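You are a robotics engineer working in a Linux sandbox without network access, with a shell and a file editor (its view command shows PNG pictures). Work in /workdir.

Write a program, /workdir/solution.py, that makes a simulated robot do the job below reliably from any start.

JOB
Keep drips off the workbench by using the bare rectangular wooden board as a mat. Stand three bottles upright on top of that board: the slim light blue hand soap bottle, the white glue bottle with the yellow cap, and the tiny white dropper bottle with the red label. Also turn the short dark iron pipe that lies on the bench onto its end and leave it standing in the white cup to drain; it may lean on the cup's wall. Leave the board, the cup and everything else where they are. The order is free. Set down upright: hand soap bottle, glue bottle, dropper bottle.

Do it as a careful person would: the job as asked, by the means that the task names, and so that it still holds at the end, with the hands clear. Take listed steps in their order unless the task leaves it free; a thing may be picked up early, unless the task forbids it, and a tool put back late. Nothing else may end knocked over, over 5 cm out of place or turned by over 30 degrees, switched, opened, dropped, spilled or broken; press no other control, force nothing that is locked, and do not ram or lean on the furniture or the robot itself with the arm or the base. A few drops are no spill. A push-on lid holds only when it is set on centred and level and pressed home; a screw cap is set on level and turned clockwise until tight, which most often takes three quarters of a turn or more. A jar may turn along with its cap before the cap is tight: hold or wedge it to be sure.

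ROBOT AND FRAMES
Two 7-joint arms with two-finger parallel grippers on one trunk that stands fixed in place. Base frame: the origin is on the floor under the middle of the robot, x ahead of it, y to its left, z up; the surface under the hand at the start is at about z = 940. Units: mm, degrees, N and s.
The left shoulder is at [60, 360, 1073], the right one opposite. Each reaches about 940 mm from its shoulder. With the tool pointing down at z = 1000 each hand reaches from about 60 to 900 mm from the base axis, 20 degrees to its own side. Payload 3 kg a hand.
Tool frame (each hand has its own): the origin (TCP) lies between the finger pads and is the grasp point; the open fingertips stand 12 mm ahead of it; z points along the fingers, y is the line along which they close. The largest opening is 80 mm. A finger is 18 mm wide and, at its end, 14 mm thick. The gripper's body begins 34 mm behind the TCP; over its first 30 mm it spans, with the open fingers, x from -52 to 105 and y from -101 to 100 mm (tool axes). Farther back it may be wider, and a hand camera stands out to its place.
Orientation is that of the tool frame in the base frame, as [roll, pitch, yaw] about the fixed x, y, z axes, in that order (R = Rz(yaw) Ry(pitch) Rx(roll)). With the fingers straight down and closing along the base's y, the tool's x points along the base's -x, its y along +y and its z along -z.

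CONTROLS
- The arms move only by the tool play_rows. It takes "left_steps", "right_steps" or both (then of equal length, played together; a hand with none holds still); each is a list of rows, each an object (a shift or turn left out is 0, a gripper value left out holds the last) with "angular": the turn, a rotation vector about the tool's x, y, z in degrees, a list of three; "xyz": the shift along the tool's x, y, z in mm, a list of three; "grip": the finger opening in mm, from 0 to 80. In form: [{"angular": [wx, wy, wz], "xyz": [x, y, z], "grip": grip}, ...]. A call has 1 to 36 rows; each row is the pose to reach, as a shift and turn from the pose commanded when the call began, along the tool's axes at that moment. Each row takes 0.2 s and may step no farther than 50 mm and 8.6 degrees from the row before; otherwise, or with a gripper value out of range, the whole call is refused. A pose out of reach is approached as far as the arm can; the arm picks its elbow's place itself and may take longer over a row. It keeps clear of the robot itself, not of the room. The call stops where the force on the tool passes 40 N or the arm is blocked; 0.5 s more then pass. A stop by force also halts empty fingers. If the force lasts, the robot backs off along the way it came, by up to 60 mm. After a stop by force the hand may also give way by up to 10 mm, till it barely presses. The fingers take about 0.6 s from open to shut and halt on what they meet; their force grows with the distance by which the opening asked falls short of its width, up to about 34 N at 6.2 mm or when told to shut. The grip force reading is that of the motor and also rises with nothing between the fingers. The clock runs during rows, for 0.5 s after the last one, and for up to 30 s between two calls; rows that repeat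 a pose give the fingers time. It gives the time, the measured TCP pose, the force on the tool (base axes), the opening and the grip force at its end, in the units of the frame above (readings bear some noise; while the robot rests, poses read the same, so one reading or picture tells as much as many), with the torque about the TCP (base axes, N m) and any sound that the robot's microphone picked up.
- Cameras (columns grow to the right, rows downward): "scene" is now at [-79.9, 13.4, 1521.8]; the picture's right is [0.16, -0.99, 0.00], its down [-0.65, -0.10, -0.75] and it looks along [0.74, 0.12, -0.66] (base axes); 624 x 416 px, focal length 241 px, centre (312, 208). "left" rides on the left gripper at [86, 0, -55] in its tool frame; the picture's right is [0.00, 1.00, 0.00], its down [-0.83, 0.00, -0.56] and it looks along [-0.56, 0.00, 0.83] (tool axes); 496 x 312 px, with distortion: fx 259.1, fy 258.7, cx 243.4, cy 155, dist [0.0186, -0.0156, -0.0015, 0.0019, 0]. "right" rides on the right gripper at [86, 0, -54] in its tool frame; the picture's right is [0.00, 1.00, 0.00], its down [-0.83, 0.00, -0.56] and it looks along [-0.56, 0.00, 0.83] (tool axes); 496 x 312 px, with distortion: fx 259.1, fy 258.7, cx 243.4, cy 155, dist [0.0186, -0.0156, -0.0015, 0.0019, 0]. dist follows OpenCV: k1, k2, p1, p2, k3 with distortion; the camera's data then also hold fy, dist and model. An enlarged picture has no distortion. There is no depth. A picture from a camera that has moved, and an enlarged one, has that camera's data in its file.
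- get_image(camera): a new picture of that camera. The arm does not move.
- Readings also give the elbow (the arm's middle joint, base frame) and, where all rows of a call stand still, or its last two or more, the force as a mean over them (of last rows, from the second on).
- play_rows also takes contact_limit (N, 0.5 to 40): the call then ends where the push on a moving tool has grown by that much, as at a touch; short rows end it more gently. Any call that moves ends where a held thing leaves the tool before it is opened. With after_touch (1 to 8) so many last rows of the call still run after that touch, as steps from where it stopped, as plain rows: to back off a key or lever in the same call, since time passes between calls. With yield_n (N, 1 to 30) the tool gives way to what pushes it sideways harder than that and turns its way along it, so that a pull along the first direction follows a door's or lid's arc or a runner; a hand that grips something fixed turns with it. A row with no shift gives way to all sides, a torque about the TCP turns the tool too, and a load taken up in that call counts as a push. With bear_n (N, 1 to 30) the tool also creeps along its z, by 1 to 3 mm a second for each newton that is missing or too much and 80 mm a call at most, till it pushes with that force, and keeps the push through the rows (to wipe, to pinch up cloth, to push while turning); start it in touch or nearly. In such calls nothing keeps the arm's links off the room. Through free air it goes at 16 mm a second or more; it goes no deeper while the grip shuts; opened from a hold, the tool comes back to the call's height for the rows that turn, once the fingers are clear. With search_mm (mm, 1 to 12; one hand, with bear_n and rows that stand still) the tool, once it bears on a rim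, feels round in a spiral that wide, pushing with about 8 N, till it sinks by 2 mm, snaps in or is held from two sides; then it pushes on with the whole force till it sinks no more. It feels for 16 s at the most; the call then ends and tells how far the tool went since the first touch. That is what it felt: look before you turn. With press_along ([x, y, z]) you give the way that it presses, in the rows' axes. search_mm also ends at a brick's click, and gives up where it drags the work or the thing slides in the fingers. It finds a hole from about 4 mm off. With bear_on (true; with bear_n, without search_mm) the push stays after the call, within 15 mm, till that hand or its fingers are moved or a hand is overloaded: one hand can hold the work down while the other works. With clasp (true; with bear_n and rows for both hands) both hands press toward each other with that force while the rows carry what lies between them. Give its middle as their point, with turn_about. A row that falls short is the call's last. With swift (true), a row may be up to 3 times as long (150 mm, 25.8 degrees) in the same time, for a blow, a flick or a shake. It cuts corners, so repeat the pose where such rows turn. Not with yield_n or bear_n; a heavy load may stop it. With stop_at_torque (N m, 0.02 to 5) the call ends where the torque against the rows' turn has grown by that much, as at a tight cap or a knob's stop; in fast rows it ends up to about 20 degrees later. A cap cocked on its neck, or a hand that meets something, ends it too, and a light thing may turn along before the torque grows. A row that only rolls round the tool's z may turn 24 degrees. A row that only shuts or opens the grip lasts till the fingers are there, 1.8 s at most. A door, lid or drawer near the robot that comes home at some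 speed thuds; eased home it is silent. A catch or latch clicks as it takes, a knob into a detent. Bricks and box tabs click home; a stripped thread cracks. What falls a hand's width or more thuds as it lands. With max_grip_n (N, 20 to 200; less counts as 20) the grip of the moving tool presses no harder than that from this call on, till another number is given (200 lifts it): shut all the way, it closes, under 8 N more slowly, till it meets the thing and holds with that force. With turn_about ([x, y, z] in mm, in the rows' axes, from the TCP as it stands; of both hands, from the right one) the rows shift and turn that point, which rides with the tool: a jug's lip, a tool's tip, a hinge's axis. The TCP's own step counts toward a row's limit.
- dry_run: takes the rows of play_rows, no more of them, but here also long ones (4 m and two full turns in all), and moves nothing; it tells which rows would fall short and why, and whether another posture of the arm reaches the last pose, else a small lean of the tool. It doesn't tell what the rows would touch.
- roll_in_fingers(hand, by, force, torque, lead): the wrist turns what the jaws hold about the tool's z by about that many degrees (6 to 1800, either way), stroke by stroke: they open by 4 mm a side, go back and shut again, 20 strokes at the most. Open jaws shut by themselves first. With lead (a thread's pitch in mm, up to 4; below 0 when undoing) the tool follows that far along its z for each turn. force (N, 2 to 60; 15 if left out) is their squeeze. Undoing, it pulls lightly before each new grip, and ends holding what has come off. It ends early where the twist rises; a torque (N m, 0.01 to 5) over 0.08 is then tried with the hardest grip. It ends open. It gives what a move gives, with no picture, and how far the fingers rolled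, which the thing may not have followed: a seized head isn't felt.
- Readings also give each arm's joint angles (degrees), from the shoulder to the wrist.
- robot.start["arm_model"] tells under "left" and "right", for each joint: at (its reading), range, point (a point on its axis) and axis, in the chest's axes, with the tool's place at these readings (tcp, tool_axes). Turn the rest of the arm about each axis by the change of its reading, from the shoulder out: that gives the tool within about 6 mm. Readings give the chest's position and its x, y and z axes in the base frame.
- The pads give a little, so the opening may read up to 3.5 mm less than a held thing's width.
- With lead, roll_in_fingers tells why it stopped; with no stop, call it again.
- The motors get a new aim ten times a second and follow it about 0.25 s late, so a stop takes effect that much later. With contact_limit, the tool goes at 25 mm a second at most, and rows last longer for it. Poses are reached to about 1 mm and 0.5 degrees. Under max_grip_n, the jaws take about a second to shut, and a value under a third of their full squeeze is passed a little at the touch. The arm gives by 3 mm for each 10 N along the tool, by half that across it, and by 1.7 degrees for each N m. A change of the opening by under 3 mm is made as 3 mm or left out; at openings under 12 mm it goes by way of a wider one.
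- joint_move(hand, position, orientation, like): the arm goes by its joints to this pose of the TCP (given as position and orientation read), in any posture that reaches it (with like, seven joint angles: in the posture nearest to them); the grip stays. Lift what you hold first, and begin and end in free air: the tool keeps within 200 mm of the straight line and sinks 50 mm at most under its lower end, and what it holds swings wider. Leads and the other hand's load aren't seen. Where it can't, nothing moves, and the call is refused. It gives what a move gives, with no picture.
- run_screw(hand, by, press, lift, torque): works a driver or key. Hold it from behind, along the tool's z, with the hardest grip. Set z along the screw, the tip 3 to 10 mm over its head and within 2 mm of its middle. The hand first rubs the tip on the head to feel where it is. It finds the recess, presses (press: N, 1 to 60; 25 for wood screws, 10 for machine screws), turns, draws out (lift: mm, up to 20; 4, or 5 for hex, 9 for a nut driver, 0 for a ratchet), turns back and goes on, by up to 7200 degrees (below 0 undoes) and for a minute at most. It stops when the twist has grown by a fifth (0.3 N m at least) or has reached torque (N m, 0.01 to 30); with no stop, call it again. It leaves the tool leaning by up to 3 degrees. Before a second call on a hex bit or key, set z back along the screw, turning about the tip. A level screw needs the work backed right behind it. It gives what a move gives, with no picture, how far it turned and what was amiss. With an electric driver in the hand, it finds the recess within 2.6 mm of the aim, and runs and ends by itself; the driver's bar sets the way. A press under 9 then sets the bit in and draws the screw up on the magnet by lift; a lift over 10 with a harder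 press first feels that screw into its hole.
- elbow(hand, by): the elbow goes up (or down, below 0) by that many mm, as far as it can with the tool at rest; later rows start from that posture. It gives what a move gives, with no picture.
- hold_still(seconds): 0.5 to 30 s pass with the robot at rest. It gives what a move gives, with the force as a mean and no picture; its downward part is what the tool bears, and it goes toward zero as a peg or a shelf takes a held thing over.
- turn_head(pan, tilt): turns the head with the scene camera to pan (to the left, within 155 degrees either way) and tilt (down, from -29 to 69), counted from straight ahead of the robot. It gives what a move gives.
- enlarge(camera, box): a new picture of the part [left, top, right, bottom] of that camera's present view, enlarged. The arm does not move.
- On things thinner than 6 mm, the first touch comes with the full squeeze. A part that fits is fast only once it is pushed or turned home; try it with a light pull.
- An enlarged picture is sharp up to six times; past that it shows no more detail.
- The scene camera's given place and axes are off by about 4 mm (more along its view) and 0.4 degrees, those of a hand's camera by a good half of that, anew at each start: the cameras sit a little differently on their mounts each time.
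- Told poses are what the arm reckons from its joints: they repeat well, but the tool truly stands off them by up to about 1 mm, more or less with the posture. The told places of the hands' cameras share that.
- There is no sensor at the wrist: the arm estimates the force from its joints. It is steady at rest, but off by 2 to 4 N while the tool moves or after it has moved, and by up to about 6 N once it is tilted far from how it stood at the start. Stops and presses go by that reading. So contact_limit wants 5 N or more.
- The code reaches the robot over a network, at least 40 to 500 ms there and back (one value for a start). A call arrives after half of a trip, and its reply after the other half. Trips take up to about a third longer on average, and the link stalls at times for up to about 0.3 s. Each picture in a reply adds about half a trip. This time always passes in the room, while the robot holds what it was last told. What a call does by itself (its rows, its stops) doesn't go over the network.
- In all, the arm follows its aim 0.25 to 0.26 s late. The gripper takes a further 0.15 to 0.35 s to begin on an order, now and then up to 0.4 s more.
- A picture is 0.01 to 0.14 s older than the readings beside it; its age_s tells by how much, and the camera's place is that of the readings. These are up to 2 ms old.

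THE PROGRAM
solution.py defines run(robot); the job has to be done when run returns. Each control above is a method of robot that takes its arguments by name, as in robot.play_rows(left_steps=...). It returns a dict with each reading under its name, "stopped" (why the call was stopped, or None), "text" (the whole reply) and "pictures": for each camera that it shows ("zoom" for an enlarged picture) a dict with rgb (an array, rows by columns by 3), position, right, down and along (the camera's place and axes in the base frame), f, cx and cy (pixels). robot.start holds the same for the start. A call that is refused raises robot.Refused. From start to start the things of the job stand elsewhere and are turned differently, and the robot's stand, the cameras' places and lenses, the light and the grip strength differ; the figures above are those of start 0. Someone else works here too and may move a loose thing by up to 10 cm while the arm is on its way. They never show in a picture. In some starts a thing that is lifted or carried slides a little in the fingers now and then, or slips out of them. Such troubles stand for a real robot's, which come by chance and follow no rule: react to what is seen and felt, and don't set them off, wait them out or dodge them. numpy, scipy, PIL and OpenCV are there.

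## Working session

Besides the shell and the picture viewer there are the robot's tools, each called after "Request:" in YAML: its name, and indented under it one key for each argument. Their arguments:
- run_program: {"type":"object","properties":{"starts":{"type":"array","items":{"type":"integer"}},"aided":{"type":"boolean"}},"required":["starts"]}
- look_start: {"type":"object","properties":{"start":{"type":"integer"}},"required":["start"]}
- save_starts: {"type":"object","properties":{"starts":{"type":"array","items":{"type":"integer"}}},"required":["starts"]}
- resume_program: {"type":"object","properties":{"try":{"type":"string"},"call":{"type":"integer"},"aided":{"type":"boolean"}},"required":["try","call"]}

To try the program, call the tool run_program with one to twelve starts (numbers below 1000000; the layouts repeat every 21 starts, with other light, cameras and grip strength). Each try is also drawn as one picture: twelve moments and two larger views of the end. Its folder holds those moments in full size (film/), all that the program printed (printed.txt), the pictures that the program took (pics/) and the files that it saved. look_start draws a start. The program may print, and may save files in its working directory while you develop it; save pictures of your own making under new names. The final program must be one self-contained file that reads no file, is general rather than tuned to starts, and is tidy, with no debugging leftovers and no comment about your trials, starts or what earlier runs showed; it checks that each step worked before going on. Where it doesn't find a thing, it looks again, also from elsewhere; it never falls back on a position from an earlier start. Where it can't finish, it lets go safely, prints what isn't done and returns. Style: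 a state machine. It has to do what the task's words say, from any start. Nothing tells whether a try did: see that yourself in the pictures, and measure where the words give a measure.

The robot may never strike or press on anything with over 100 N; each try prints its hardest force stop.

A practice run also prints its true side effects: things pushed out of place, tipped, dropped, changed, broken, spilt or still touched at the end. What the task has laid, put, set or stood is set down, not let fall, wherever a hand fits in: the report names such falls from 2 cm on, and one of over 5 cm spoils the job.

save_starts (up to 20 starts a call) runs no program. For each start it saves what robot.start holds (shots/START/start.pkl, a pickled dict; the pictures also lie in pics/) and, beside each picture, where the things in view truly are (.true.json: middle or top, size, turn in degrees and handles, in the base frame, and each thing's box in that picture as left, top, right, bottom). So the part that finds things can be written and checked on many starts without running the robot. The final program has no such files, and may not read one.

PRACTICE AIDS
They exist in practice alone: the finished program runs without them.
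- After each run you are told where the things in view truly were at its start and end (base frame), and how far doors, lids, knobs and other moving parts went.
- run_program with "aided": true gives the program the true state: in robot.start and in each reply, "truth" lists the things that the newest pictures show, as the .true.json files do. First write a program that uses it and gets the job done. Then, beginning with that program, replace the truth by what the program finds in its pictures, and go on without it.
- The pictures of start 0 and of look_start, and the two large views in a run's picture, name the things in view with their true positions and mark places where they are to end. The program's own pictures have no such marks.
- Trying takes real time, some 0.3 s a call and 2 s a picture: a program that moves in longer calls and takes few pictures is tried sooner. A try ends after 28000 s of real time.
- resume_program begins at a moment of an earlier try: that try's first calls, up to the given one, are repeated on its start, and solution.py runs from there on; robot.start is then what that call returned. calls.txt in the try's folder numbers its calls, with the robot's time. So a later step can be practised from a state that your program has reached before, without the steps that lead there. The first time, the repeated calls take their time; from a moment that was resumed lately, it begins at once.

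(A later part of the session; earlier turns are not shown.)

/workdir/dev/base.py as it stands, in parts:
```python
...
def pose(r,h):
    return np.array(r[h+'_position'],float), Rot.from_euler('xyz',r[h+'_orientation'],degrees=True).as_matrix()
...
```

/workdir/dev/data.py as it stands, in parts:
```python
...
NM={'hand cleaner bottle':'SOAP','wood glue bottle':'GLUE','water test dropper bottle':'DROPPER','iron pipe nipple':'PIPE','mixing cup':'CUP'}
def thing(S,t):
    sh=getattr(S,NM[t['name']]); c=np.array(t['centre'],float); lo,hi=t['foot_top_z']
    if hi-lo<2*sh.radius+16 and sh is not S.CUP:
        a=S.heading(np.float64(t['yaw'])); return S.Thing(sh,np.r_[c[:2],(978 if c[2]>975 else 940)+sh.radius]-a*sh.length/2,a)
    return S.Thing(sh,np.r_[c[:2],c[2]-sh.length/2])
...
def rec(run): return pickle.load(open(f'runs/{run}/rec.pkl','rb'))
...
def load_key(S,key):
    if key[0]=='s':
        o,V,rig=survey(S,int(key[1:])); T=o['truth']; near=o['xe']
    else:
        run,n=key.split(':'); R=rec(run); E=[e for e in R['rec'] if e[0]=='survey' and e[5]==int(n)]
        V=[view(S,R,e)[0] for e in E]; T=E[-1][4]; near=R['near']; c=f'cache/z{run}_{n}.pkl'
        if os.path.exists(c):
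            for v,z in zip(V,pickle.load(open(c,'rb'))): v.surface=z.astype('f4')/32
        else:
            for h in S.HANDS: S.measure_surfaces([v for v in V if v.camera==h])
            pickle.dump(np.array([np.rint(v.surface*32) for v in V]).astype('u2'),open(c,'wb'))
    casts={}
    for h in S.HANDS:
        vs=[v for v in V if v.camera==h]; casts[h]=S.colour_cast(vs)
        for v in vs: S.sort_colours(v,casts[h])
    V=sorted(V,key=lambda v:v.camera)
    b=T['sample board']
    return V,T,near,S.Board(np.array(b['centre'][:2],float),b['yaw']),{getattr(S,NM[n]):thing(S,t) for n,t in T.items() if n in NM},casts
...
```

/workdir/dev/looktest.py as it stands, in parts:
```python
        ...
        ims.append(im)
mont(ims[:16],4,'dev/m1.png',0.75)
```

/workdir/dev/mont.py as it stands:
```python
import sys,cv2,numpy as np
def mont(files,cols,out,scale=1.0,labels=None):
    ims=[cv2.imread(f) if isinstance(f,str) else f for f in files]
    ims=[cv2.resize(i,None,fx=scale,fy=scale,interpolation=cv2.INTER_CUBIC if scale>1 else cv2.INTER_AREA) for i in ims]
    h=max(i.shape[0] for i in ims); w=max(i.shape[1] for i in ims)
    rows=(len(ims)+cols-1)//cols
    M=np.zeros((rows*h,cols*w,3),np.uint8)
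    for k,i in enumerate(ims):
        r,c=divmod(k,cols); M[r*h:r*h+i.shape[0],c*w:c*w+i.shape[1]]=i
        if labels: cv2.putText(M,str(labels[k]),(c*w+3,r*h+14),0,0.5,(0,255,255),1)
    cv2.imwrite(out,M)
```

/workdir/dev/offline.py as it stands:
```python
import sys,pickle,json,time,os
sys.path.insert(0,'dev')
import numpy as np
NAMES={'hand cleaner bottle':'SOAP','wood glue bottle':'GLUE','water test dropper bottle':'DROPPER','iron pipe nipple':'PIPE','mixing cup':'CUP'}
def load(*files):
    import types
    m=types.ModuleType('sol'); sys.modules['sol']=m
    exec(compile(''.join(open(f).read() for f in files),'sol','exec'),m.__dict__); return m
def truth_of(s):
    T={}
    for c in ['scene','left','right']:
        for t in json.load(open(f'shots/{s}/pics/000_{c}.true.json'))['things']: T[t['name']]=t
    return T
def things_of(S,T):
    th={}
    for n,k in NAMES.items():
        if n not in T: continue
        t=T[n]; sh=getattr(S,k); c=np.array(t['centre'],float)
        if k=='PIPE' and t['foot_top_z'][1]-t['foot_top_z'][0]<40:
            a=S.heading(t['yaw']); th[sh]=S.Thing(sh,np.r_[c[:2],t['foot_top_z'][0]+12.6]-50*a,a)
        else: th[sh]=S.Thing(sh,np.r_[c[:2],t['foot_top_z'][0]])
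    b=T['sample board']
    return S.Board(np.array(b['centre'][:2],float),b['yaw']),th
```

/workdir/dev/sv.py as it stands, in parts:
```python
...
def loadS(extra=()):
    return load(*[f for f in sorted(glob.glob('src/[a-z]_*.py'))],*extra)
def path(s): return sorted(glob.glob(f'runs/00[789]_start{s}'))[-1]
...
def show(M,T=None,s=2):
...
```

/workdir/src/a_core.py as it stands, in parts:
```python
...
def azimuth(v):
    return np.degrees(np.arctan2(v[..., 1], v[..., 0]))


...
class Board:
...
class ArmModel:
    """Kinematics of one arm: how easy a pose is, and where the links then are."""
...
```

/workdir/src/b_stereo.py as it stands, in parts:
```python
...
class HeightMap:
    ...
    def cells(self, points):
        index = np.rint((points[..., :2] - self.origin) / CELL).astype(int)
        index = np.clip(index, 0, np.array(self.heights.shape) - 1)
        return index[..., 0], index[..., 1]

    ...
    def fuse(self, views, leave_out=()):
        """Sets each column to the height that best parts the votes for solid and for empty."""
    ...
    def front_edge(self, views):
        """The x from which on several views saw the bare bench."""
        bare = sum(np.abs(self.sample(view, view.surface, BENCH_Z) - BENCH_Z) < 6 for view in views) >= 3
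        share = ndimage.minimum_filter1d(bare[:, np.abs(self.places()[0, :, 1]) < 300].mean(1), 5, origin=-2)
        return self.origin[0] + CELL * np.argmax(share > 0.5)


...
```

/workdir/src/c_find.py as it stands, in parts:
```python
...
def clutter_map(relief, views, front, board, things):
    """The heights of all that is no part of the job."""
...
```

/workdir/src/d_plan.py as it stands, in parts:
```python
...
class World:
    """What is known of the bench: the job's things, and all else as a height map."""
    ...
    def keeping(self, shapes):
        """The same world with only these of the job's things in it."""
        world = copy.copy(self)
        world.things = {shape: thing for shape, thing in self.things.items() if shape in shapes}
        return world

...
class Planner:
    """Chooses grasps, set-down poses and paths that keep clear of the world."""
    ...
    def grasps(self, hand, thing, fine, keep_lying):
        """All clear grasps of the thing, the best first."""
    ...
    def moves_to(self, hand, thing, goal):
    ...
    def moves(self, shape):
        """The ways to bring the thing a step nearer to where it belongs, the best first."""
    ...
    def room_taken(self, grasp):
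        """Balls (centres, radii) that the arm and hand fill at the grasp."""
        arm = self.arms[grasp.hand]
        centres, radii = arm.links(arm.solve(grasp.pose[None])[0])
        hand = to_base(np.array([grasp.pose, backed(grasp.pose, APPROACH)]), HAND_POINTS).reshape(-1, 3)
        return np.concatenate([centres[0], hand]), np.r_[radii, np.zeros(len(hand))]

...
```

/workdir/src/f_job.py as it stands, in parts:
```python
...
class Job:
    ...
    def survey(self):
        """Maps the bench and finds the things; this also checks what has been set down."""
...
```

```bash
cd /workdir; cat runs/011_start33/log.txt | cut -c1-260 | head -150; ls runs/011_start33 | head -30
```

```text
calibrate 0
survey 18
   SEEN front 212 board e3 hand e1 glue e1 drop e1 iron e1L cup e1
choose 55
   PLAN glue board r [ 419. -391. 1085.  -60.   10.] 7 -> [ 385.  -32. 1123.  -15.   10.] 2 62s
approach 56
  57 83.4 r 2 [ 349.9 -430.2 1309.3    0.1    5.3] w 49.0 F [-0.4, 1.2, -0.3] gap [25.]  
  58 84.5 r 2 [ 349.9 -430.2 1309.3    0.1    5.3] w 49.0 F [-0.4, 1.1, -0.2] gap [25.]  
  59 89.2 r 20 [ 403.8 -375.2 1293.7  -57.2    9.9] w 49.0 F [-0.2, 0.5, 0.1] gap [25.]  
  61 90.7 r 2 [ 413.8 -380.5 1294.   -59.9    9.9] w 49.0 F [-0.8, 0.6, -1.1] gap [25.]  
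  62 92.4 r 5 [ 412.8 -380.6 1154.   -59.8   10. ] w 49.0 F [-0.4, 0.5, -0.1] gap [25.]  
align 63
  65 94.3 r 2 [ 413.4 -380.1 1154.3  -59.8   10. ] w 49.0 F [-0.4, 0.3, -0.4] gap [25.]  
take 65
  66 98.2 r 16 [ 419.  -391.2 1084.6  -60.3   10.4] w 49.0 F [0.7, 0.3, -0.2] gap [25.]  
  67 99.9 r 2 [ 419.  -391.2 1084.6  -60.3   10.4] w 23.2 F [0.9, 0.5, -0.2] gap [25.]  
carry 67
  68 101.7 r 5 [ 419.5 -391.2 1118.6  -60.3   10.4] w 23.2 F [0.5, 0.7, -3.0] gap [25.]  
     in hand: off [-0.1 -0.8 -0.4] tilt 0 
  70 103.1 r 2 [ 419.6 -391.3 1119.   -60.3   10. ] w 23.2 F [1.2, 0.8, -2.0] gap [25.]  
     in hand: off [-0.3 -0.9  0.1] tilt 0 
  72 109.0 r 24 [ 387.5  -68.1 1180.8  -19.5   10. ] w 23.2 F [-1.1, -0.7, -2.0] gap [25.]  
     in hand: off [-0.8 -0.7 -0.1] tilt 0 
  74 110.6 r 3 [ 384.2  -32.7 1178.9  -14.7   10. ] w 23.2 F [0.2, 0.3, -1.8] gap [25.]  
     in hand: off [-0.9 -0.1  0. ] tilt 0 
  76 112.0 r 2 [ 385.8  -31.7 1162.8  -15.2    9.5] w 23.2 F [-1.4, 0.2, -1.7] gap [25.]  
     in hand: off [-0.8 -0.2 -0.1] tilt 1 
inspect 77
lower 78
  79 117.4 r 21 [ 384.8  -32.  1122.7  -15.2   10.1] w 23.2 F [-0.2, -0.8, -0.4] gap [25.] stopped in row 19 (right hand): the force on the tool changed by as mu 
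  80 118.7 r 5 [ 385.8  -32.2 1123.   -14.7   10.1] w 23.2 F [-2.1, -0.1, -0.6] gap [25.] stopped in row 3 (right hand): the force on the tool changed by as muc 
release 80
  81 120.2 r 2 [ 385.8  -32.1 1123.   -14.7   10.1] w 49.3 F [-2.0, -0.2, -0.7] gap [25.]  
     in hand: off [-0.3 -0.8  0.1] tilt 0 
withdraw 82
  83 122.4 r 6 [ 372.8  -28.7 1191.5  -14.7   10.2] w 49.3 F [-0.5, 0.3, -1.4] gap [25.]  
  84 124.3 r 4 [ 373.2  -29.4 1292.   -14.7   10.1] w 49.3 F [-0.3, -0.2, -1.8] gap [25.]  
  85 129.6 r 23 [ 348.9 -430.3 1309.8   -0.1    5.1] w 49.3 F [0.4, 0.7, 0.0] gap [25.]  
  86 130.7 r 2 [ 350.1 -429.1 1309.6   -0.1    5.1] w 49.3 F [-1.4, -0.3, 0.5] gap [25.]  
  87 132.3 r 2 [ 350.1 -429.2 1309.6   -0.1    5.1] w 80.0 F [-1.4, -0.1, 0.6] gap [25.]  
survey 87
   SEEN front 212 board e1 hand e1 glue e2 drop e1 iron e2L cup e5
choose 124
   PLAN drop board l [ 449.  312. 1005.  -30.    0.] 9 -> [ 404.   82. 1043.   30.   -0.] 6 56s
approach 125
  126 195.0 l 2 [ 348.2  429.4 1310.6    0.     5. ] w 48.1 F [-0.3, -2.3, -1.1] gap [25.]  
  127 196.1 l 2 [ 348.2  429.4 1310.6    0.     5. ] w 48.1 F [-0.3, -2.3, -1.0] gap [25.]  
  128 200.2 l 17 [ 450.1  312.2 1294.5  -29.8   -0.3] w 48.1 F [-0.8, -1.4, -2.0] gap [25.]  
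  130 202.6 l 7 [ 449.7  312.7 1075.1  -30.2    0.1] w 48.1 F [-1.2, -1.3, -0.8] gap [25.]  
align 131
  133 204.4 l 2 [ 449.7  312.6 1075.3  -30.2    0.1] w 48.1 F [-1.3, -1.3, -0.8] gap [25.]  
take 133
  134 208.3 l 16 [ 449.7  312.  1005.5  -29.8   -0. ] w 48.1 F [-0.7, 0.0, -0.9] gap [25.]  
  135 209.9 l 2 [ 449.3  311.9 1005.1  -29.8   -0.1] w 22.9 F [-1.2, -0.8, -0.3] gap [25.]  
carry 135
  136 211.6 l 5 [ 448.8  312.5 1038.9  -29.8   -0.1] w 22.9 F [-1.2, -1.6, -1.5] gap [25.]  
     in hand: off [ 0.   0.5 -0.1] tilt 1 
  138 213.3 l 3 [ 449.9  312.3 1079.   -29.8   -0. ] w 22.9 F [-1.0, -2.2, -2.1] gap [25.]  
     in hand: off [0.3 0.7 0. ] tilt 1 
  140 217.5 l 16 [ 403.5   81.8 1099.8   29.8   -0.2] w 22.9 F [-0.5, -1.3, -2.9] gap [25.]  
     in hand: off [ 0.3  0.4 -0.2] tilt 0 
  142 219.0 l 2 [ 404.2   83.2 1082.8   29.8    0.1] w 22.9 F [-1.4, -2.1, -2.2] gap [25.]  
     in hand: off [ 0.3 -0.1 -0.2] tilt 1 
inspect 143
lower 144
  145 224.2 l 21 [ 403.9   82.3 1042.7   30.3    0.1] w 22.9 F [0.0, -0.4, -1.6] gap [25.] stopped in row 19 (left hand): the force on the tool changed by as muc 
  146 225.5 l 5 [ 403.9   82.3 1042.7   30.3    0.1] w 22.9 F [-0.2, -0.3, -1.3] gap [25.] stopped in row 3 (left hand): the force on the tool changed by as much 
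release 146
  147 227.1 l 2 [ 403.9   82.3 1042.7   30.3    0.1] w 47.8 F [-0.1, -0.4, -1.5] gap [25.]  
     in hand: off [ 0.5  1.1 -0.3] tilt 0 
withdraw 148
  149 229.2 l 6 [ 404.3   82.  1112.7   30.3    0.1] w 47.8 F [0.3, -1.7, -1.2] gap [25.]  
  150 231.7 l 6 [ 403.6   84.3 1292.7   30.3   -0.2] w 47.8 F [1.2, -2.4, -0.8] gap [25.]  
  151 237.1 l 23 [ 351.7  429.5 1310.5    0.     4.9] w 47.8 F [0.6, -1.5, -2.7] gap [25.]  
  152 238.2 l 2 [ 349.7  430.  1309.7   -0.3    5.1] w 47.8 F [0.1, -1.2, -3.1] gap [25.]  
  153 239.8 l 2 [ 349.8  430.  1309.8   -0.3    5.1] w 79.8 F [0.2, -1.2, -3.2] gap [25.]  
survey 153
   SEEN front 212 board e1 hand e1 glue e2 drop e1 iron e2L cup e2
choose 190
   PLAN iron open r [455. 228. 954.  17.   0.] 9 -> [302. 240. 954.  -0.   0.] 13 59s
approach 191
  192 302.6 r 2 [ 349.7 -430.2 1310.7   -0.1    4.7] w 44.1 F [0.8, 0.2, -0.4] gap [25.]  
  193 303.7 r 2 [ 349.7 -430.2 1310.7   -0.1    4.7] w 44.1 F [0.9, 0.3, -0.4] gap [25.]  
  194 311.0 r 32 [ 416.7  110.8 1245.3   14.     0.8] w 44.1 F [-0.7, -0.1, -0.9] gap [25.]  
  196 313.8 r 8 [ 454.2  227.5 1224.5   17.     0.1] w 44.1 F [-0.5, 0.1, -0.2] gap [25.]  
  198 316.3 r 7 [ 455.4  227.6 1024.4   17.     0.1] w 44.1 F [-0.1, 0.7, 0.0] gap [22.]  
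align 199
  201 318.1 r 2 [ 454.5  228.8 1024.6   17.     0.1] w 44.1 F [0.3, 1.0, -0.1] gap [25.]  
take 201
  202 322.1 r 16 [454.9 229.5 954.6  17.    0.1] w 44.1 F [-0.3, 0.6, 0.4] gap [25.]  
  203 323.9 r 2 [454.7 229.6 954.6  17.    0.1] w 25.2 F [0.2, 1.1, 0.7] gap [25.]  
carry 203
  204 325.7 r 5 [454.8 229.1 988.8  17.    0.1] w 25.2 F [-1.7, 0.7, -1.6] gap [22.]  
     in hand: off [-0.2 -0.3 -0.1] tilt 1 
  206 327.9 r 6 [ 455.6  228.2 1108.    17.    -0.2] w 25.2 F [-0.1, 0.6, -2.1] gap [22.]  
     in hand: off [ 0.5 -0.2  0.2] tilt 1 
  208 331.9 r 15 [ 302.3  240.  1049.    -0.1   -0.1] w 25.2 F [0.2, 1.2, -3.3] gap [25.]  
     in hand: off [ 0.3 -0.   0.1] tilt 1 
  210 333.8 r 4 [301.8 240.4 994.1  -0.1  -0. ] w 25.2 F [-0.4, -0.3, -1.5] gap [25.]  
     in hand: off [-0.2 -0.4  0.2] tilt 1 
inspect 211
lower 212
  213 339.0 r 21 [302.1 239.9 954.6  -0.1  -0. ] w 25.2 F [0.4, 1.7, 0.7] gap [25.] stopped in row 19 (right hand): the force on the tool changed by as mu 
  214 340.3 r 5 [302.1 239.9 954.6  -0.1  -0. ] w 25.2 F [0.1, 1.5, 1.0] gap [25.] stopped in row 3 (right hand): the force on the tool changed by as muc 
release 214
  215 341.8 r 2 [302.1 239.9 954.6  -0.1  -0. ] w 44.1 F [0.1, 1.5, 0.6] gap [25.]  
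     in hand: off [ 0.1  0.1 -0.3] tilt 0 
withdraw 216
  217 344.0 r 6 [ 302.3  239.4 1024.9   -0.1   -0. ] w 44.1 F [-1.2, -0.1, -1.2] gap [25.]  
  218 348.0 r 8 [ 301.9  239.3 1304.7    0.2    0.1] w 44.1 F [0.6, 0.6, 1.3] gap [25.]  
  219 355.7 r 35 [ 343.7 -358.7 1304.3   -0.1    4.3] w 44.1 F [-0.4, 0.7, 0.2] gap [25.]  
  220 357.4 r 5 [ 349.2 -430.5 1310.4   -0.     5.3] w 44.1 F [0.3, -0.5, 0.9] gap [25.]  
  221 358.5 r 2 [ 350.6 -429.3 1310.4   -0.1    4.8] w 44.1 F [-1.2, 0.8, 0.7] gap [25.]  
  222 360.1 r 2 [ 350.6 -429.4 1310.4   -0.1    4.8] w 80.0 F [-1.0, 0.6, 0.7] gap [25.]  
survey 222
   SEEN front 212 board e1 hand e1 glue e2 drop e1 iron e1L cup e3
choose 259
   dry right hand would fall short: row 12, 13, 14 (row 12: the arm would meet the other arm; short by 58.0 mm and 0.0 degrees; another posture of the arm reaches the last pose)
   dry right hand would fall short: row 25, 26, 27 (row 25: the arm would meet the other arm; short by 27.0 mm and 11.0 degrees; no clear posture reaches the last pose from here; it does with the tool turned by [15.0, 26.0, 0.0] degrees about the base axes)
   dry right hand would fall short: row 12, 13, 14 (row 12: the arm would meet the other arm; short by 58.0 mm and 0.0 degrees; another posture of the arm reaches the last pose)
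   PLAN iron end r [248. 240. 957. 179. -25.] 11 -> [ 282.  275. 1025.   90.   65.] 9 77s
approach 263
  264 431.4 r 2 [ 350.3 -430.2 1310.3    0.1    4.9] w 49.0 F [0.9, 0.1, 0.9] gap [25.]  
  265 432.5 r 2 [ 350.3 -430.2 1310.3    0.1    4.9] w 49.0 F [0.8, 0.1, 0.9] gap [25.]  
  266 436.4 r 16 [ 297.  -165.5 1300.6   71.3   -7. ] w 49.0 F [0.7, 0.2, -0.8] gap [25.]  
  268 440.6 r 16 [ 246.3   99.5 1300.6  141.5  -18.8] w 49.0 F [0.6, 0.3, 0.0] gap [25.]  
  270 443.4 r 9 [ 218.5  241.1 1300.3  179.4  -24.9] w 49.0 F [1.3, -0.1, 0.5] gap [25.]  
  272 446.0 r 8 [ 219.6  241.1 1021.2  179.3  -24.9] w 49.0 F [0.4, -1.2, 1.3] gap [25.]  
align 273
  275 447.9 r 2 [ 218.1  241.7 1020.5  179.7  -25.2] w 49.0 F [0.7, -0.3, 1.6] gap [25.]  
take 275
  276 451.8 r 16 [247.6 240.3 957.1 179.7 -25.1] w 49.0 F [0.6, 0.0, 1.6] gap [25.]  
  277 453.5 r 2 [247.6 240.4 957.2 179.3 -25.1] w 25.5 F [-0.2, 0.5, 1.2] gap [25.]  
carry 277
  278 455.3 r 5 [247.9 240.6 990.9 179.3 -25.1] w 25.5 F [0.4, 1.5, -1.0] gap [25.]  
     in hand: off [-0.1  0.2  0.4] tilt 0 
  280 456.7 r 2 [248.1 240.5 990.8 179.3 -25. ] w 25.5 F [0.5, 1.5, -0.9] gap [25.]  
     in hand: off [-0.2  0.1  0.2] tilt 0 
  282 461.5 r 18 [ 287.6  237.9 1131.1  132.1   22.8] w 25.5 F [0.1, 1.1, -2.8] gap [25.]  
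     in hand: off [-0.4  0.1 -0.8] tilt 48 
  284 465.8 r 16 [ 282.4  275.3 1071.5   90.    64.8] w 25.5 F [-0.2, -0.4, -1.2] gap [25.]  
     in hand: off [-0.6 -0.6  0. ] tilt 90 
  286 467.2 r 2 [ 281.2  275.4 1065.3   90.1   65.3] w 25.5 F [-0.2, -2.1, -1.0] gap [25.]  
     in hand: off [-0.5 -0.8 -0.4] tilt 90 
inspect 287
lower 288
  289 472.4 r 21 [ 282.7  276.  1024.1   89.9   64.8] w 25.5 F [-0.1, 0.3, 0.8] gap [25.] stopped in row 19 (right hand): the force on the tool changed by as mu 
  290 473.7 r 4 [ 282.8  276.  1024.1   90.    64.8] w 25.5 F [-0.1, -0.7, 1.1] gap [25.] stopped in row 3 (right hand): the force on the tool changed by as muc 
release 290
  291 475.2 r 2 [ 282.8  276.  1024.1   89.9   64.9] w 49.3 F [-0.2, -1.1, 1.4] gap [25.]  
calls.txt
film
film.png
log.txt
pics
printed.txt
rec.pkl
solution.py
```

```bash
cd /workdir; cat runs/011_start33/log.txt | cut -c1-260 | sed -n '150,200p'; cat dev/sv.py; python3 - <<'E'
import pickle,numpy as np
R=pickle.load(open('runs/011_start33/rec.pkl','rb'))
last=None
for e in R['rec']:
    k=(e[0],e[5] if isinstance(e[5],int) else 0)
    if k!=last and e[0] in('survey','align','calibrate','inspect'): print(k,e[3]['left_joint angles'],e[3]['right_joint angles'],e[3]['right_elbow'])
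    last=k
m=R['start']['arm_model']
for h in m: print(h,m[h]['range'],m[h]['point'],m[h]['axis'])
E
```

```text
  291 475.2 r 2 [ 282.8  276.  1024.1   89.9   64.9] w 49.3 F [-0.2, -1.1, 1.4] gap [25.]  
     in hand: off [-0.6 -0.2 -0.9] tilt 90 
withdraw 292
  293 477.4 r 6 [ 282.4  212.8 1053.4   90.    64.9] w 49.3 F [-1.3, 0.5, -0.8] gap [25.]  
  294 481.2 r 8 [ 283.   211.8 1314.2   89.9   64.8] w 49.3 F [0.7, 0.1, 0.4] gap [25.]  
  295 485.9 r 20 [ 318.3 -126.4 1312.    42.9   33.4] w 49.3 F [-0.3, -1.1, 1.9] gap [25.]  
  296 490.2 r 18 [ 348.1 -429.9 1314.9   -0.4    5. ] w 49.3 F [-0.5, 1.7, -0.4] gap [25.]  
  297 491.3 r 2 [ 350.1 -429.4 1309.6    0.1    5. ] w 49.3 F [0.1, 0.9, 1.5] gap [25.]  
  298 492.8 r 2 [ 350.1 -429.5 1309.7    0.1    5. ] w 80.0 F [0.2, 0.9, 1.5] gap [25.]  
survey 298
   SETBACK survey the left hand fell short
recover 299
survey 299
   SETBACK survey the left hand fell short
recover 300
survey 300
   SETBACK survey the left hand fell short
recover 301
survey 301
   SETBACK survey the right hand fell short
recover 302
finish 302
import sys; sys.path.insert(0,'dev')
from offline import *
import glob,cv2
from mont import mont
def loadS(extra=()):
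    return load(*[f for f in sorted(glob.glob('src/[a-z]_*.py'))],*extra)
def path(s): return sorted(glob.glob(f'runs/00[789]_start{s}'))[-1]
class Fake:
    def __init__(s,start): s.start=start
    def get_image(s,camera): return {'pictures':{camera:s.pic}}
def survey(S,s,redo=False):
    o=pickle.load(open(path(s)+'/survey.pkl','rb'))
    f=Fake(o['start']); rig=S.Rig(f); V=[]
    for cam,pic,reading in o['views']:
        rig.note(reading); f.pic=pic; V.append(rig.look(cam))
    c=f'cache/z{s}.pkl'
    if os.path.exists(c) and not redo:
        E,Z=pickle.load(open(c,'rb')); V=V[:24]
        for v,z in zip(V,Z): v.surface=z.astype('f4')/32; v.mount(E[v.camera])
    else:
        E={h:S.mounting_error([v for v in V if v.camera==h],o['xe']+70) for h in S.HANDS}; V=V[:24]
        for v in V: v.mount(E[v.camera])
        for h in S.HANDS: S.measure_surfaces([v for v in V if v.camera==h])
        pickle.dump((E,np.array([np.rint(v.surface*32) for v in V]).astype('u2')),open(c,'wb'))
    o['E']=E
    return o,V,rig
def show(M,T=None,s=2):
    H=M.heights; x0,y0=M.origin; c=4.
    im=cv2.applyColorMap(np.clip((H-920)*255/300,0,255).astype('u1'),cv2.COLORMAP_TURBO)
    im=cv2.resize(im,None,fx=s,fy=s,interpolation=0)
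    for t in (T or {}).values():
        if 'size' in t:
            b=cv2.boxPoints(((t['centre'][0],t['centre'][1]),tuple(t['size'][:2]),t['yaw']))
            q=np.c_[((b[:,1]-y0)/c+.5)*s,((b[:,0]-x0)/c+.5)*s]
            cv2.polylines(im,[np.round(q).astype('i4')],True,(255,255,255),1)
    return np.ascontiguousarray(im[::-1,::-1])
if __name__=='__main__':
    S=loadS()
    for s in map(int,sys.argv[1:]):
        t=time.time(); o,V,rig=survey(S,s,True); print(s,o['E']['left'].round(2),o['E']['right'].round(2),round(time.time()-t),flush=True)
('calibrate', 0) [15.0, -52.7, 13.9, 126.0, 8.9, 101.2, 26.3] [12.4, -60.6, -0.5, 130.7, -1.6, 105.1, 11.7] [-169.0, -410.9, 1300.1]
('survey', 1) [18.0, -55.5, 20.0, 125.0, 14.3, 104.1, 34.3] [7.6, -70.4, -3.3, 132.6, -4.3, 112.7, 4.6] [-207.1, -401.1, 1257.1]
('align', 1) [15.6, -48.6, -15.7, 123.9, -12.2, 98.2, 2.3] [-21.8, -43.6, 18.0, 145.4, 4.9, 70.4, 50.6] [-80.2, -275.9, 1356.0]
('inspect', 1) [15.6, -48.6, -15.7, 123.9, -12.2, 98.2, 2.3] [-2.0, -29.0, 42.6, 127.6, 12.4, 69.1, 49.1] [-38.1, -301.0, 1378.8]
('survey', 2) [18.9, -55.5, 19.6, 125.2, 13.9, 103.9, 34.8] [-1.5, -70.0, -1.4, 132.6, -1.3, 112.3, -2.4] [-208.8, -355.0, 1259.0]
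('align', 2) [28.1, -29.2, -19.6, 145.6, -10.5, 62.6, -14.5] [-15.6, -45.4, 0.7, 124.3, 1.6, 96.3, -15.3] [-101.1, -314.0, 1354.0]
('inspect', 2) [30.1, -19.0, 8.1, 137.0, 2.9, 61.9, 66.3] [-15.6, -45.4, 0.7, 124.3, 1.6, 96.3, -15.2] [-101.0, -314.2, 1354.0]
('survey', 3) [29.9, -52.8, 15.2, 125.4, 9.0, 102.0, 41.7] [-14.6, -70.2, 1.9, 132.7, 2.9, 112.4, -12.5] [-199.9, -290.0, 1257.9]
('align', 3) [28.5, -51.5, -21.4, 123.2, -18.1, 100.9, 9.9] [-80.5, -51.2, 113.5, 78.7, 46.5, 79.5, 16.4] [90.9, -83.9, 1245.0]
('inspect', 3) [28.5, -51.5, -21.4, 123.2, -18.1, 100.9, 9.9] [-54.8, -48.4, 106.2, 98.4, 49.2, 72.1, 39.7] [-19.9, -109.0, 1266.0]
('survey', 4) [31.4, -52.2, 14.5, 125.4, 8.5, 102.2, 42.8] [-18.7, -70.2, 2.7, 132.7, 4.5, 112.7, -15.7] [-193.8, -270.0, 1256.9]
('align', 4) [29.6, -52.0, -21.8, 123.2, -18.6, 101.0, 10.6] [-41.2, -28.3, 115.4, 111.1, 1.3, 50.7, -101.8] [-27.0, -185.1, 1333.9]
('inspect', 4) [29.5, -51.9, -21.8, 123.2, -18.6, 101.0, 10.6] [-62.8, -15.0, 131.4, 117.9, 122.4, 27.7, -123.6] [53.1, -212.2, 1363.9]
left [[-164.0, 164.0], [-99.0, 99.0], [-164.0, 164.0], [6.0, 174.0], [-164.0, 164.0], [-33.0, 179.0], [-209.0, 119.0]] [[60.0, 360.0, 0.0], [60.0, 360.0, 0.0], [10.1, 367.0, 312.0], [89.4, 348.3, 325.1], [466.0, 259.2, 391.7], [466.0, 259.2, 391.7], [551.7, 239.2, 284.7]] [[0.0, 0.0, -1.0], [0.1387, 0.9903, 0.0], [0.1579, -0.0221, -0.9872], [0.2276, 0.9736, 0.0146], [-0.9731, 0.2269, 0.0412], [0.2271, 0.9739, 0.0], [0.0001, 0.0, 1.0]]
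right [[-164.0, 164.0], [-99.0, 99.0], [-164.0, 164.0], [6.0, 174.0], [-164.0, 164.0], [-33.0, 179.0], [-209.0, 119.0]] [[60.0, -360.0, 0.0], [60.0, -360.0, 0.0], [57.7, -360.6, 316.0], [135.1, -332.1, 316.6], [486.0, -202.5, 436.3], [486.0, -202.5, 436.3], [568.5, -172.0, 329.3]] [[0.0, 0.0, 1.0], [-0.2535, 0.9673, 0.0], [-0.0074, -0.0019, 1.0], [-0.3462, 0.9382, -0.0007], [0.9336, 0.3446, 0.0979], [-0.3463, 0.9381, 0.0003], [0.0001, 0.0004, -1.0]]
```

```bash
cd /workdir; cat dev/offline.py dev/mont.py; cat > dev/world.py <<'E'
import sys; sys.path.insert(0,'dev')
from data import *
def world(S,key,redo=False):
    c=f'cache/w{key.replace(":","_")}.pkl'
    start=rec(key.split(':')[0])['start'] if key[0]!='s' else pickle.load(open(path(int(key[1:]))+'/survey.pkl','rb'))['start']
    if redo or not os.path.exists(c):
        V,T,near,b,th,casts=load_key(S,key)
        relief=S.HeightMap(np.array([near,-700.]),np.zeros((170,350),'f4')); relief.fuse(V); fr=relief.front_edge(V)
        C=S.clutter_map(relief,V,fr,b,list(th.values()))
        pickle.dump((C.origin,C.heights,fr,T,near),open(c,'wb'))
    org,H,fr,T,near=pickle.load(open(c,'rb')); b=T['sample board']
    th={getattr(S,NM[n]):thing(S,t) for n,t in T.items() if n in NM}
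    return S.World(S.HeightMap(org,H),fr,S.Board(np.array(b['centre'][:2],float),b['yaw']),th),{h:S.ArmModel(h,start) for h in S.HANDS},near,T
if __name__=='__main__':
    S=loadS(); ims=[]
    for k in sys.argv[1:]:
        W,arms,near,T=world(S,k,True); ims.append(show(W.clutter,T,3))
    mont(ims[:4],2 if len(ims)>1 else 1,'dev/m1.png',0.8 if len(ims)>1 else 1.3,labels=sys.argv[1:])
E
export OMP_NUM_THREADS=1 OPENBLAS_NUM_THREADS=1; time python3 dev/world.py 011_start33:3 011_start25:4 011_start25:5 011_start34:2
```

```text
import sys,pickle,json,time,os
sys.path.insert(0,'dev')
import numpy as np
NAMES={'hand cleaner bottle':'SOAP','wood glue bottle':'GLUE','water test dropper bottle':'DROPPER','iron pipe nipple':'PIPE','mixing cup':'CUP'}
def load(*files):
    import types
    m=types.ModuleType('sol'); sys.modules['sol']=m
    exec(compile(''.join(open(f).read() for f in files),'sol','exec'),m.__dict__); return m
def truth_of(s):
    T={}
    for c in ['scene','left','right']:
        for t in json.load(open(f'shots/{s}/pics/000_{c}.true.json'))['things']: T[t['name']]=t
    return T
def things_of(S,T):
    th={}
    for n,k in NAMES.items():
        if n not in T: continue
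        t=T[n]; sh=getattr(S,k); c=np.array(t['centre'],float)
        if k=='PIPE' and t['foot_top_z'][1]-t['foot_top_z'][0]<40:
            a=S.heading(t['yaw']); th[sh]=S.Thing(sh,np.r_[c[:2],t['foot_top_z'][0]+12.6]-50*a,a)
        else: th[sh]=S.Thing(sh,np.r_[c[:2],t['foot_top_z'][0]])
    b=T['sample board']
    return S.Board(np.array(b['centre'][:2],float),b['yaw']),th
import sys,cv2,numpy as np
def mont(files,cols,out,scale=1.0,labels=None):
    ims=[cv2.imread(f) if isinstance(f,str) else f for f in files]
    ims=[cv2.resize(i,None,fx=scale,fy=scale,interpolation=cv2.INTER_CUBIC if scale>1 else cv2.INTER_AREA) for i in ims]
    h=max(i.shape[0] for i in ims); w=max(i.shape[1] for i in ims)
    rows=(len(ims)+cols-1)//cols
    M=np.zeros((rows*h,cols*w,3),np.uint8)
    for k,i in enumerate(ims):
        r,c=divmod(k,cols); M[r*h:r*h+i.shape[0],c*w:c*w+i.shape[1]]=i
        if labels: cv2.putText(M,str(labels[k]),(c*w+3,r*h+14),0,0.5,(0,255,255),1)
    cv2.imwrite(out,M)
real	1m6.197s
user	1m21.342s
sys	0m8.378s
```

View /workdir/dev/m1.png

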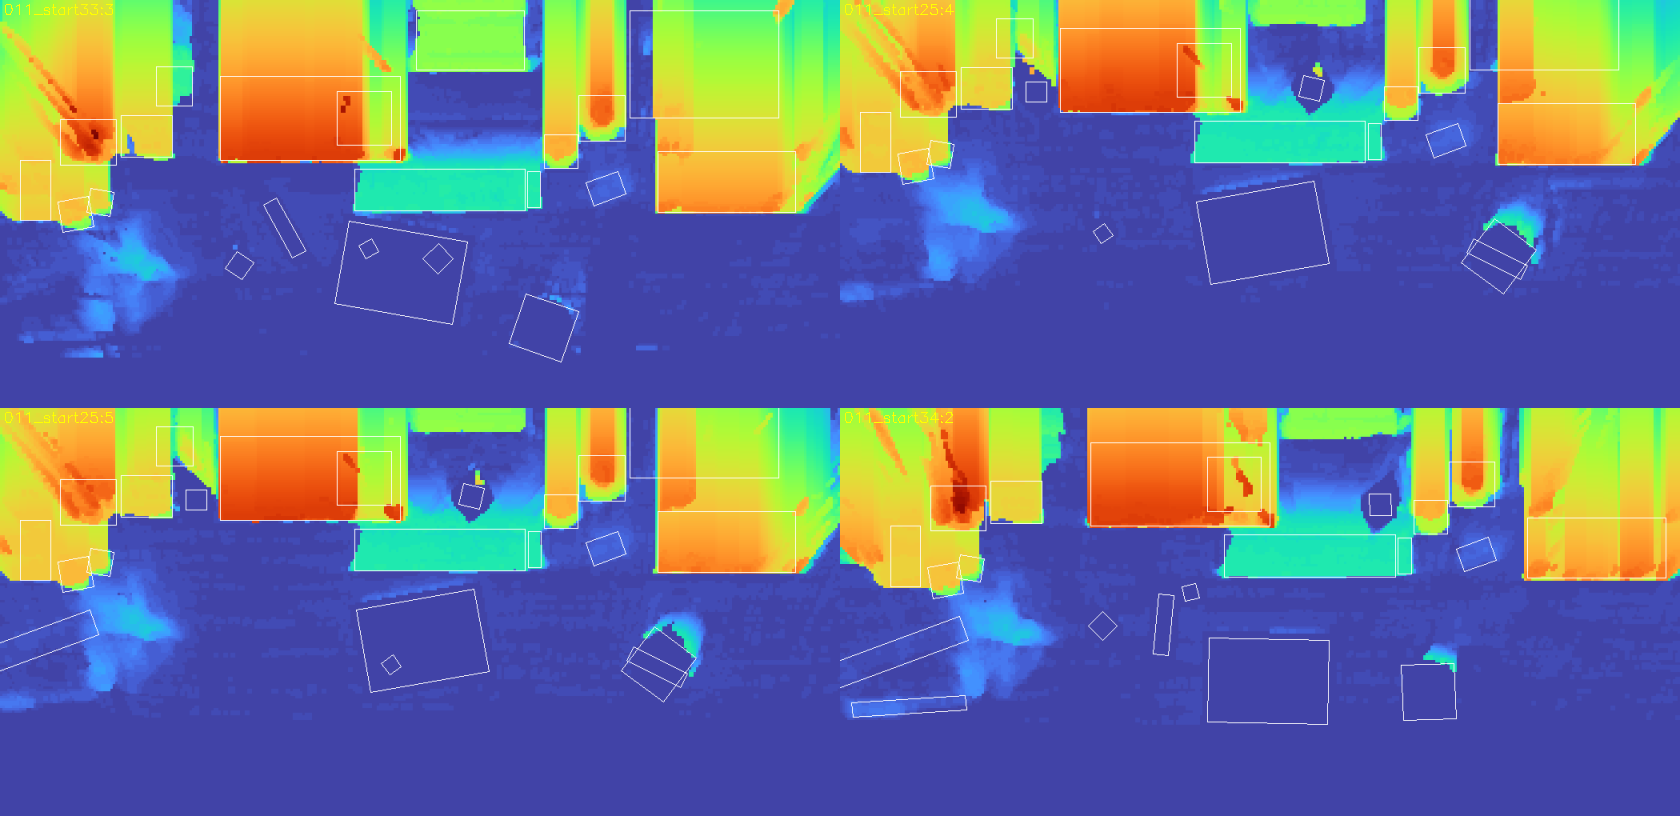

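```bash
cd /workdir; cat > dev/t7.py <<'E'
import sys; sys.path.insert(0,'dev')
from world import *
S=loadS(); np.set_printoptions(precision=1,suppress=True,linewidth=250)
W,arms,near,T=world(S,'011_start25:5')
th=W.things[S.SOAP]; print(th.foot)
i,j=W.clutter.cells(th.foot)
print('y',W.clutter.origin[1]+4*np.arange(j+14,j-15,-1))
for k in range(i+14,i-12,-1): print(int(W.clutter.origin[0]+4*k),' '.join(f'{h-940:3.0f}' for h in W.clutter.heights[k,j+14:j-15:-1]))
for n,t in T.items():
    if 'size' in t and abs(t['centre'][1]-400)<250 and t['centre'][0]>800: print(n,t['centre'],t['size'],t['yaw'],t.get('foot_top_z'))
W,arms,near,T=world(S,'011_start33:3')
for keep in ((S.PIPE,S.CUP),S.WORK+(S.CUP,)):
  P=S.Planner(W.keeping(keep),arms); th=W.things[S.PIPE]; print(th.middle,S.azimuth(th.axis),W.things[S.SOAP].foot,W.things[S.CUP].foot)
  for h in S.HANDS:
    for g in('end','open'):
        M=sorted(P.moves_to(h,th,g),key=lambda m:m.cost)
        print(h,g,[(m.grasp.pose.round(),round(m.grasp.cost),m.down.pose.round(),round(m.down.cost)) for m in M[:1]], len(P.grasps(h,th,False,g=='open')))
E
export OMP_NUM_THREADS=1 OPENBLAS_NUM_THREADS=1; time python3 dev/t7.py
```

```text
[934. 370. 940.]
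y [428. 424. 420. 416. 412. 408. 404. 400. 396. 392. 388. 384. 380. 376. 372. 368. 364. 360. 356. 352. 348. 344. 340. 336. 332. 328. 324. 320. 316.]
990 166 166 166 166  96   0   0   0   0   0  36 148 148 148 132 160 160 148 140 144 144 132 108  96 209 212 212 212 212
986 167 167 167 167  96   0   0   0   0   0   0 148 148 148 148 160 160 148 128 144 144 136 112 100 210 213 213 213 213
982 168 168 168 168 100   0   0   0   0   0   0   0  40 148 148 128 136 136 132 148 148 136 116 100 211 214 214 214 214
978 168 168 168 168 100 100   0   0   0   0   0   0   0   0 128 128 128 132 140 148 148 140 120  96 212 215 216 216 216
974 168 168 168 168 104 100   0   0   0   0   0   0   0   0   0 128 132 132 140 148 148 144 120  96 214 216 217 217 217
970 168 168 168 168 104 100   0   0   0   0   0   0   0   0   0   0 132 132 132 136 144 144 120 100 215 218 218 218 218
966 168 164 164 156   8   8   0   0   0   0   0   0   0   0   0   0   0 132 136 136 140 140 120 100 216 219 219 219 219
962 164 160 160 157  12  12   0   0   0   0   0   0   0   0   0   0   0   0 136 136 136 136 120 100 217 220 220 220 220
958 164 162 162 158  16  12   0   0   0   0   0   0   0   0   0   0   0   0   0 136 136 136 124  96 218 224 224 224 222
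954 163 163 163 159  16  12   0   0   0   0   0   0   0   0   0   0   0   0   0   0   0 128 128  92 220 224 224 224 223
950 164 164 164 160   8   8   0   0   0   0   0   0   0   0   0   0   0   0   0   0   0 132 132  88 221 224 228 228 224
946 164 164 164 162  12  12  12   0   0   0   0   0   0   0   0   0   0   0   0   0   0 132 132  84 222 225 228 228 225
942 168 168 164 163  56  12  12   0   0   0   0   0   0   0   0   0   0   0   0   0   0   0   0  72 223 226 226 226 226
938 168 168 164 164 124  12   0   0   0   0   0   0   0   0   0   0   0   0   0   0   0   0   4  72 224 228 228 228 228
934 164 164 164 164 124   4   0   0   0   0   0   0   0   0   0   0   0   0   0   0   0   0   4   4 226 228 229 229 229
930 166 166 164 164 124   8   8   0   0   0   0   0   0   0   0   0   0   0   0   0   0   0   0   8 227 230 230 230 230
926 168 168 164 164 120  48   8   8   0   0   0   0   0   0   0   0   0   0   0   0   0   0   0   8 228 231 232 232 232
922 168 168 168 168  56  48  48  48   0   0   0   0   0   0   0   0   0   0   0   0   0   0   0   4 228 232 232 232 232
918 168 168 168 168 116   8  48  48   0   0   0   0   0   0   0   0   0   0   0   0   0   0   0   4 228 232 234 234 234
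914 168 168 124 124 116   4   4   4   0   0   0   0   0   0   0   0   0   0   0   0   0   0   4   4 228 232 235 235 235
910 124 124 124 124 116   4   4   4   0   0   0   0   0   0   0   0   0   0   0   0   0   0   4   4 228 232 236 236 236
906 120 120 120 120 116   0   0   0   0   0   0   0   0   0   0   0   0   0   0   0   0   0   4   4 228 232 236 236 236
902   0   0   0   0   0   0   0   4   4   0   0   0   0   0   0   0   0   0   0   0   0   0   4   4  12 232 236 236 236
898   0   0   0   0   0   0   0   4   4   0   0   0   0   0   0   0   0   0   0   0   0   0   4   4   4   4   4   4   4
894   0   0   0   0   0   0   0   0   0   0   0   0   0   0   0   0   0   0   0   0   0   0   0   0   0   0   0   0   0
890   0   0   0   0   0   0   0   0   0   0   0   0   0   0   0   0   0   0   0   0   0   0   0   0   0   0   0   0   0
hand cleaner bottle [934.0, 370.0, 1035.0] [34.0, 34.0, 190.0] 179.0 [940.0, 1130.0]
leak finder can [830.0, 530.0, 1025.0] [40.0, 40.0, 170.0] -100.0 [940.0, 1110.0]
cutting oil can [810.0, 571.0, 1030.0] [52.0, 52.0, 180.0] -80.0 [940.0, 1120.0]
spa filter box [970.0, 180.0, 1057.0] [300.0, 140.0, 235.0] -90.0 [940.0, 1175.0]
propane torch [930.0, 550.0, 1186.0] [92.0, 76.0, 492.0] -90.0 [940.0, 1432.0]
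laser level [940.0, 453.0, 1025.0] [85.0, 70.0, 170.0] -90.0 [940.0, 1110.0]
level mount [1023.0, 406.0, 990.0] [60.0, 65.0, 100.0] -90.0 [940.0, 1040.0]
emery cloth pack [850.0, 638.0, 1025.0] [50.0, 100.0, 170.0] -90.0 [940.0, 1110.0]
[437.  223.  952.6] -151.0 [375. 298. 940.] [ 271.  -209.   940.5]
left end [(array([420., 213., 956.,  29.,  15.]), 13, array([ 281.,  236., 1010., -105.,  -75.]), 5)] 19
left open [(array([437., 223., 954.,  29.,   0.]), 6, array([402., 200., 954.,  15.,   0.]), 13)] 42
right end [(array([420., 213., 956.,  29.,  15.]), 12, array([ 319.,  242., 1010.,  150.,  -75.]), 5)] 19
right open [(array([437., 223., 954.,  29.,   0.]), 6, array([322., 240., 954.,  -0.,   0.]), 12)] 42
[437.  223.  952.6] -151.0 [375. 298. 940.] [ 271.  -209.   940.5]
left end [] 0
left open [(array([ 425.,  207.,  956., -127.,  -15.]), 15, array([379., 190., 956., -30., -15.]), 16)] 0
right end [] 0
right open [(array([456., 229., 954.,  17.,   0.]), 9, array([302., 240., 954.,  -0.,   0.]), 13)] 0
real	0m25.696s
user	0m25.141s
sys	0m0.255s
```

```bash
cd /workdir; cat > dev/t7.py <<'E'
import sys; sys.path.insert(0,'dev')
from world import *
S=loadS(); np.set_printoptions(precision=1,suppress=True,linewidth=250)
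W,arms,near,T=world(S,'011_start33:3')
print(W.board, [(s.name,t.foot) for s,t in W.things.items()])
def show(M): return [(m.grasp.hand,m.grasp.pose.round(),round(m.grasp.cost),m.down.pose.round(),round(m.down.cost)) for m in M[:1]]
for keep in ((S.SOAP,S.CUP),S.WORK+(S.CUP,)):
  P=S.Planner(W.keeping(keep),arms); th=W.things[S.SOAP]
  for h in S.HANDS:
        M=sorted(P.moves_to(h,th,'board'),key=lambda m:m.cost); print(show(M))
P=S.Planner(W.keeping((S.PIPE,S.CUP)),arms); m=P.moves(S.PIPE)[0]; print(show([m]))
P=S.Planner(W,arms,[P.room_taken(m.grasp)]); print(show(P.moves(S.SOAP)))
E
export OMP_NUM_THREADS=1 OPENBLAS_NUM_THREADS=1; time python3 dev/t7.py
```

```text
Board(centre=array([363.,  29.]), yaw=-100.0) [('hand soap bottle', array([375., 298., 940.])), ('glue bottle', array([386., -33., 978.])), ('dropper bottle', array([403.,  83., 978.])), ('iron pipe', array([480.7, 247.2, 952.6])), ('cup', array([ 271. , -209. ,  940.5]))]
[('left', array([ 375.,  298., 1105.,    0.,    0.]), 2, array([ 404.,   83., 1143.,    0.,   -0.]), 1)]
[('right', array([ 375.,  298., 1105.,   -0.,   10.]), 2, array([ 383.,  -35., 1143.,   -0.,   10.]), 2)]
[('left', array([ 375.,  298., 1105.,    0.,    0.]), 2, array([ 343.,   93., 1143.,  -15.,   -0.]), 3)]
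[('right', array([ 375.,  298., 1105.,   -0.,   10.]), 2, array([ 332.,   34., 1143.,   -0.,   10.]), 4)]
[('right', array([420., 213., 956.,  29.,  15.]), 12, array([ 319.,  242., 1010.,  150.,  -75.]), 5)]
[('left', array([ 375.,  298., 1105.,    0.,    0.]), 2, array([ 343.,   93., 1143.,  -15.,   -0.]), 16)]
real	0m34.383s
user	0m33.812s
sys	0m0.151s
```

```bash
cd /workdir; python3 dev/brief.py 011_start25 | cut -c1-250; grep -h "dry" runs/011_start25/log.txt | cut -c1-300 | head -8
```

```text
== 011_start25
 PLAN iron end l [801 284 957 42 25] 10 -> [ 630 -236 1010 60 -65] 7 56s
     carry off [-20, 11, 47] tilt 27 w 25.4 > 0.0
 SETBACK carry stopped in row 15 (left hand): the held thing left the tool; the commanded pose is now the
 PLAN iron end l [ 681 172 957 -130 20] 12 -> [ 625 157 1010 -135 -70] 7 52s
 PLAN iron cup r [ 627 159 1021 -0 10] 2 -> [ 658 -402 1025 -0 10] 14 36s
     carry off [7, 0, 26] tilt 90 w 25.8 > 25.0
 SETBACK lower the iron pipe is not in the fingers
 PLAN drop board l [ 698 260 1005 0 0] 2 -> [ 661 45 1043 0 -0] 1 35s
 SEEN front 558 board e3 hand e2 glue e3 drop e1 iron e7 cup e3
 dry right hand would fall short: row 10, 16 (row 10: the arm is stretched; short by 50 mm and 299 degrees; another posture of the arm reaches the last pose)
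 dry right hand would fall short: row 14 (row 14: the arm is stretched; short by 11 mm and 0 degrees; another posture of the arm reaches the last pose)
 dry right hand would fall short: row 10, 16 (row 10: the arm is stretched; short by 50 mm and 299 degrees; another posture of the arm reaches the last pose)
 dry right hand would fall short: row 14 (row 14: the arm is stretched; short by 11 mm and 0 degrees; another posture of the arm reaches the last pose)
 dry right hand would fall short: row 10, 16 (row 10: the arm is stretched; short by 50 mm and 299 degrees; another posture of the arm reaches the last pose)
 dry right hand would fall short: row 10, 12, 16 (row 10: the arm is stretched; short by 49 mm and 292 degrees; another posture of the arm reaches the last pose)
 PLAN glue board r [ 939 -89 1092 22 55] 14 -> [ 743 -61 1130 30 55] 2 37s
     carry off [74, -2, 55] tilt 1 w 22.1 > 0.0
 SETBACK carry stopped in row 4 (right hand): the held thing left the tool; the commanded pose is now the
 SEEN front 558 board e3 hand e2 glue e2 drop e1 iron e7 cup e4
 PLAN glue board r [ 939 -88 1099 15 60] 20 -> [ 743 -61 1137 15 60] 2 33s
   dry right hand would fall short: row 10, 16 (row 10: the arm is stretched; short by 50.0 mm and 299.0 degrees; another posture of the arm reaches the last pose)
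   dry right hand would fall short: row 14 (row 14: the arm is stretched; short by 11.0 mm and 0.0 degrees; another posture of the arm reaches the last pose)
   dry right hand would fall short: row 10, 16 (row 10: the arm is stretched; short by 50.0 mm and 299.0 degrees; another posture of the arm reaches the last pose)
   dry right hand would fall short: row 14 (row 14: the arm is stretched; short by 11.0 mm and 0.0 degrees; another posture of the arm reaches the last pose)
   dry right hand would fall short: row 10, 16 (row 10: the arm is stretched; short by 50.0 mm and 299.0 degrees; another posture of the arm reaches the last pose)
   dry right hand would fall short: row 10, 12, 16 (row 10: the arm is stretched; short by 49.0 mm and 292.0 degrees; another posture of the arm reaches the last pose)
```

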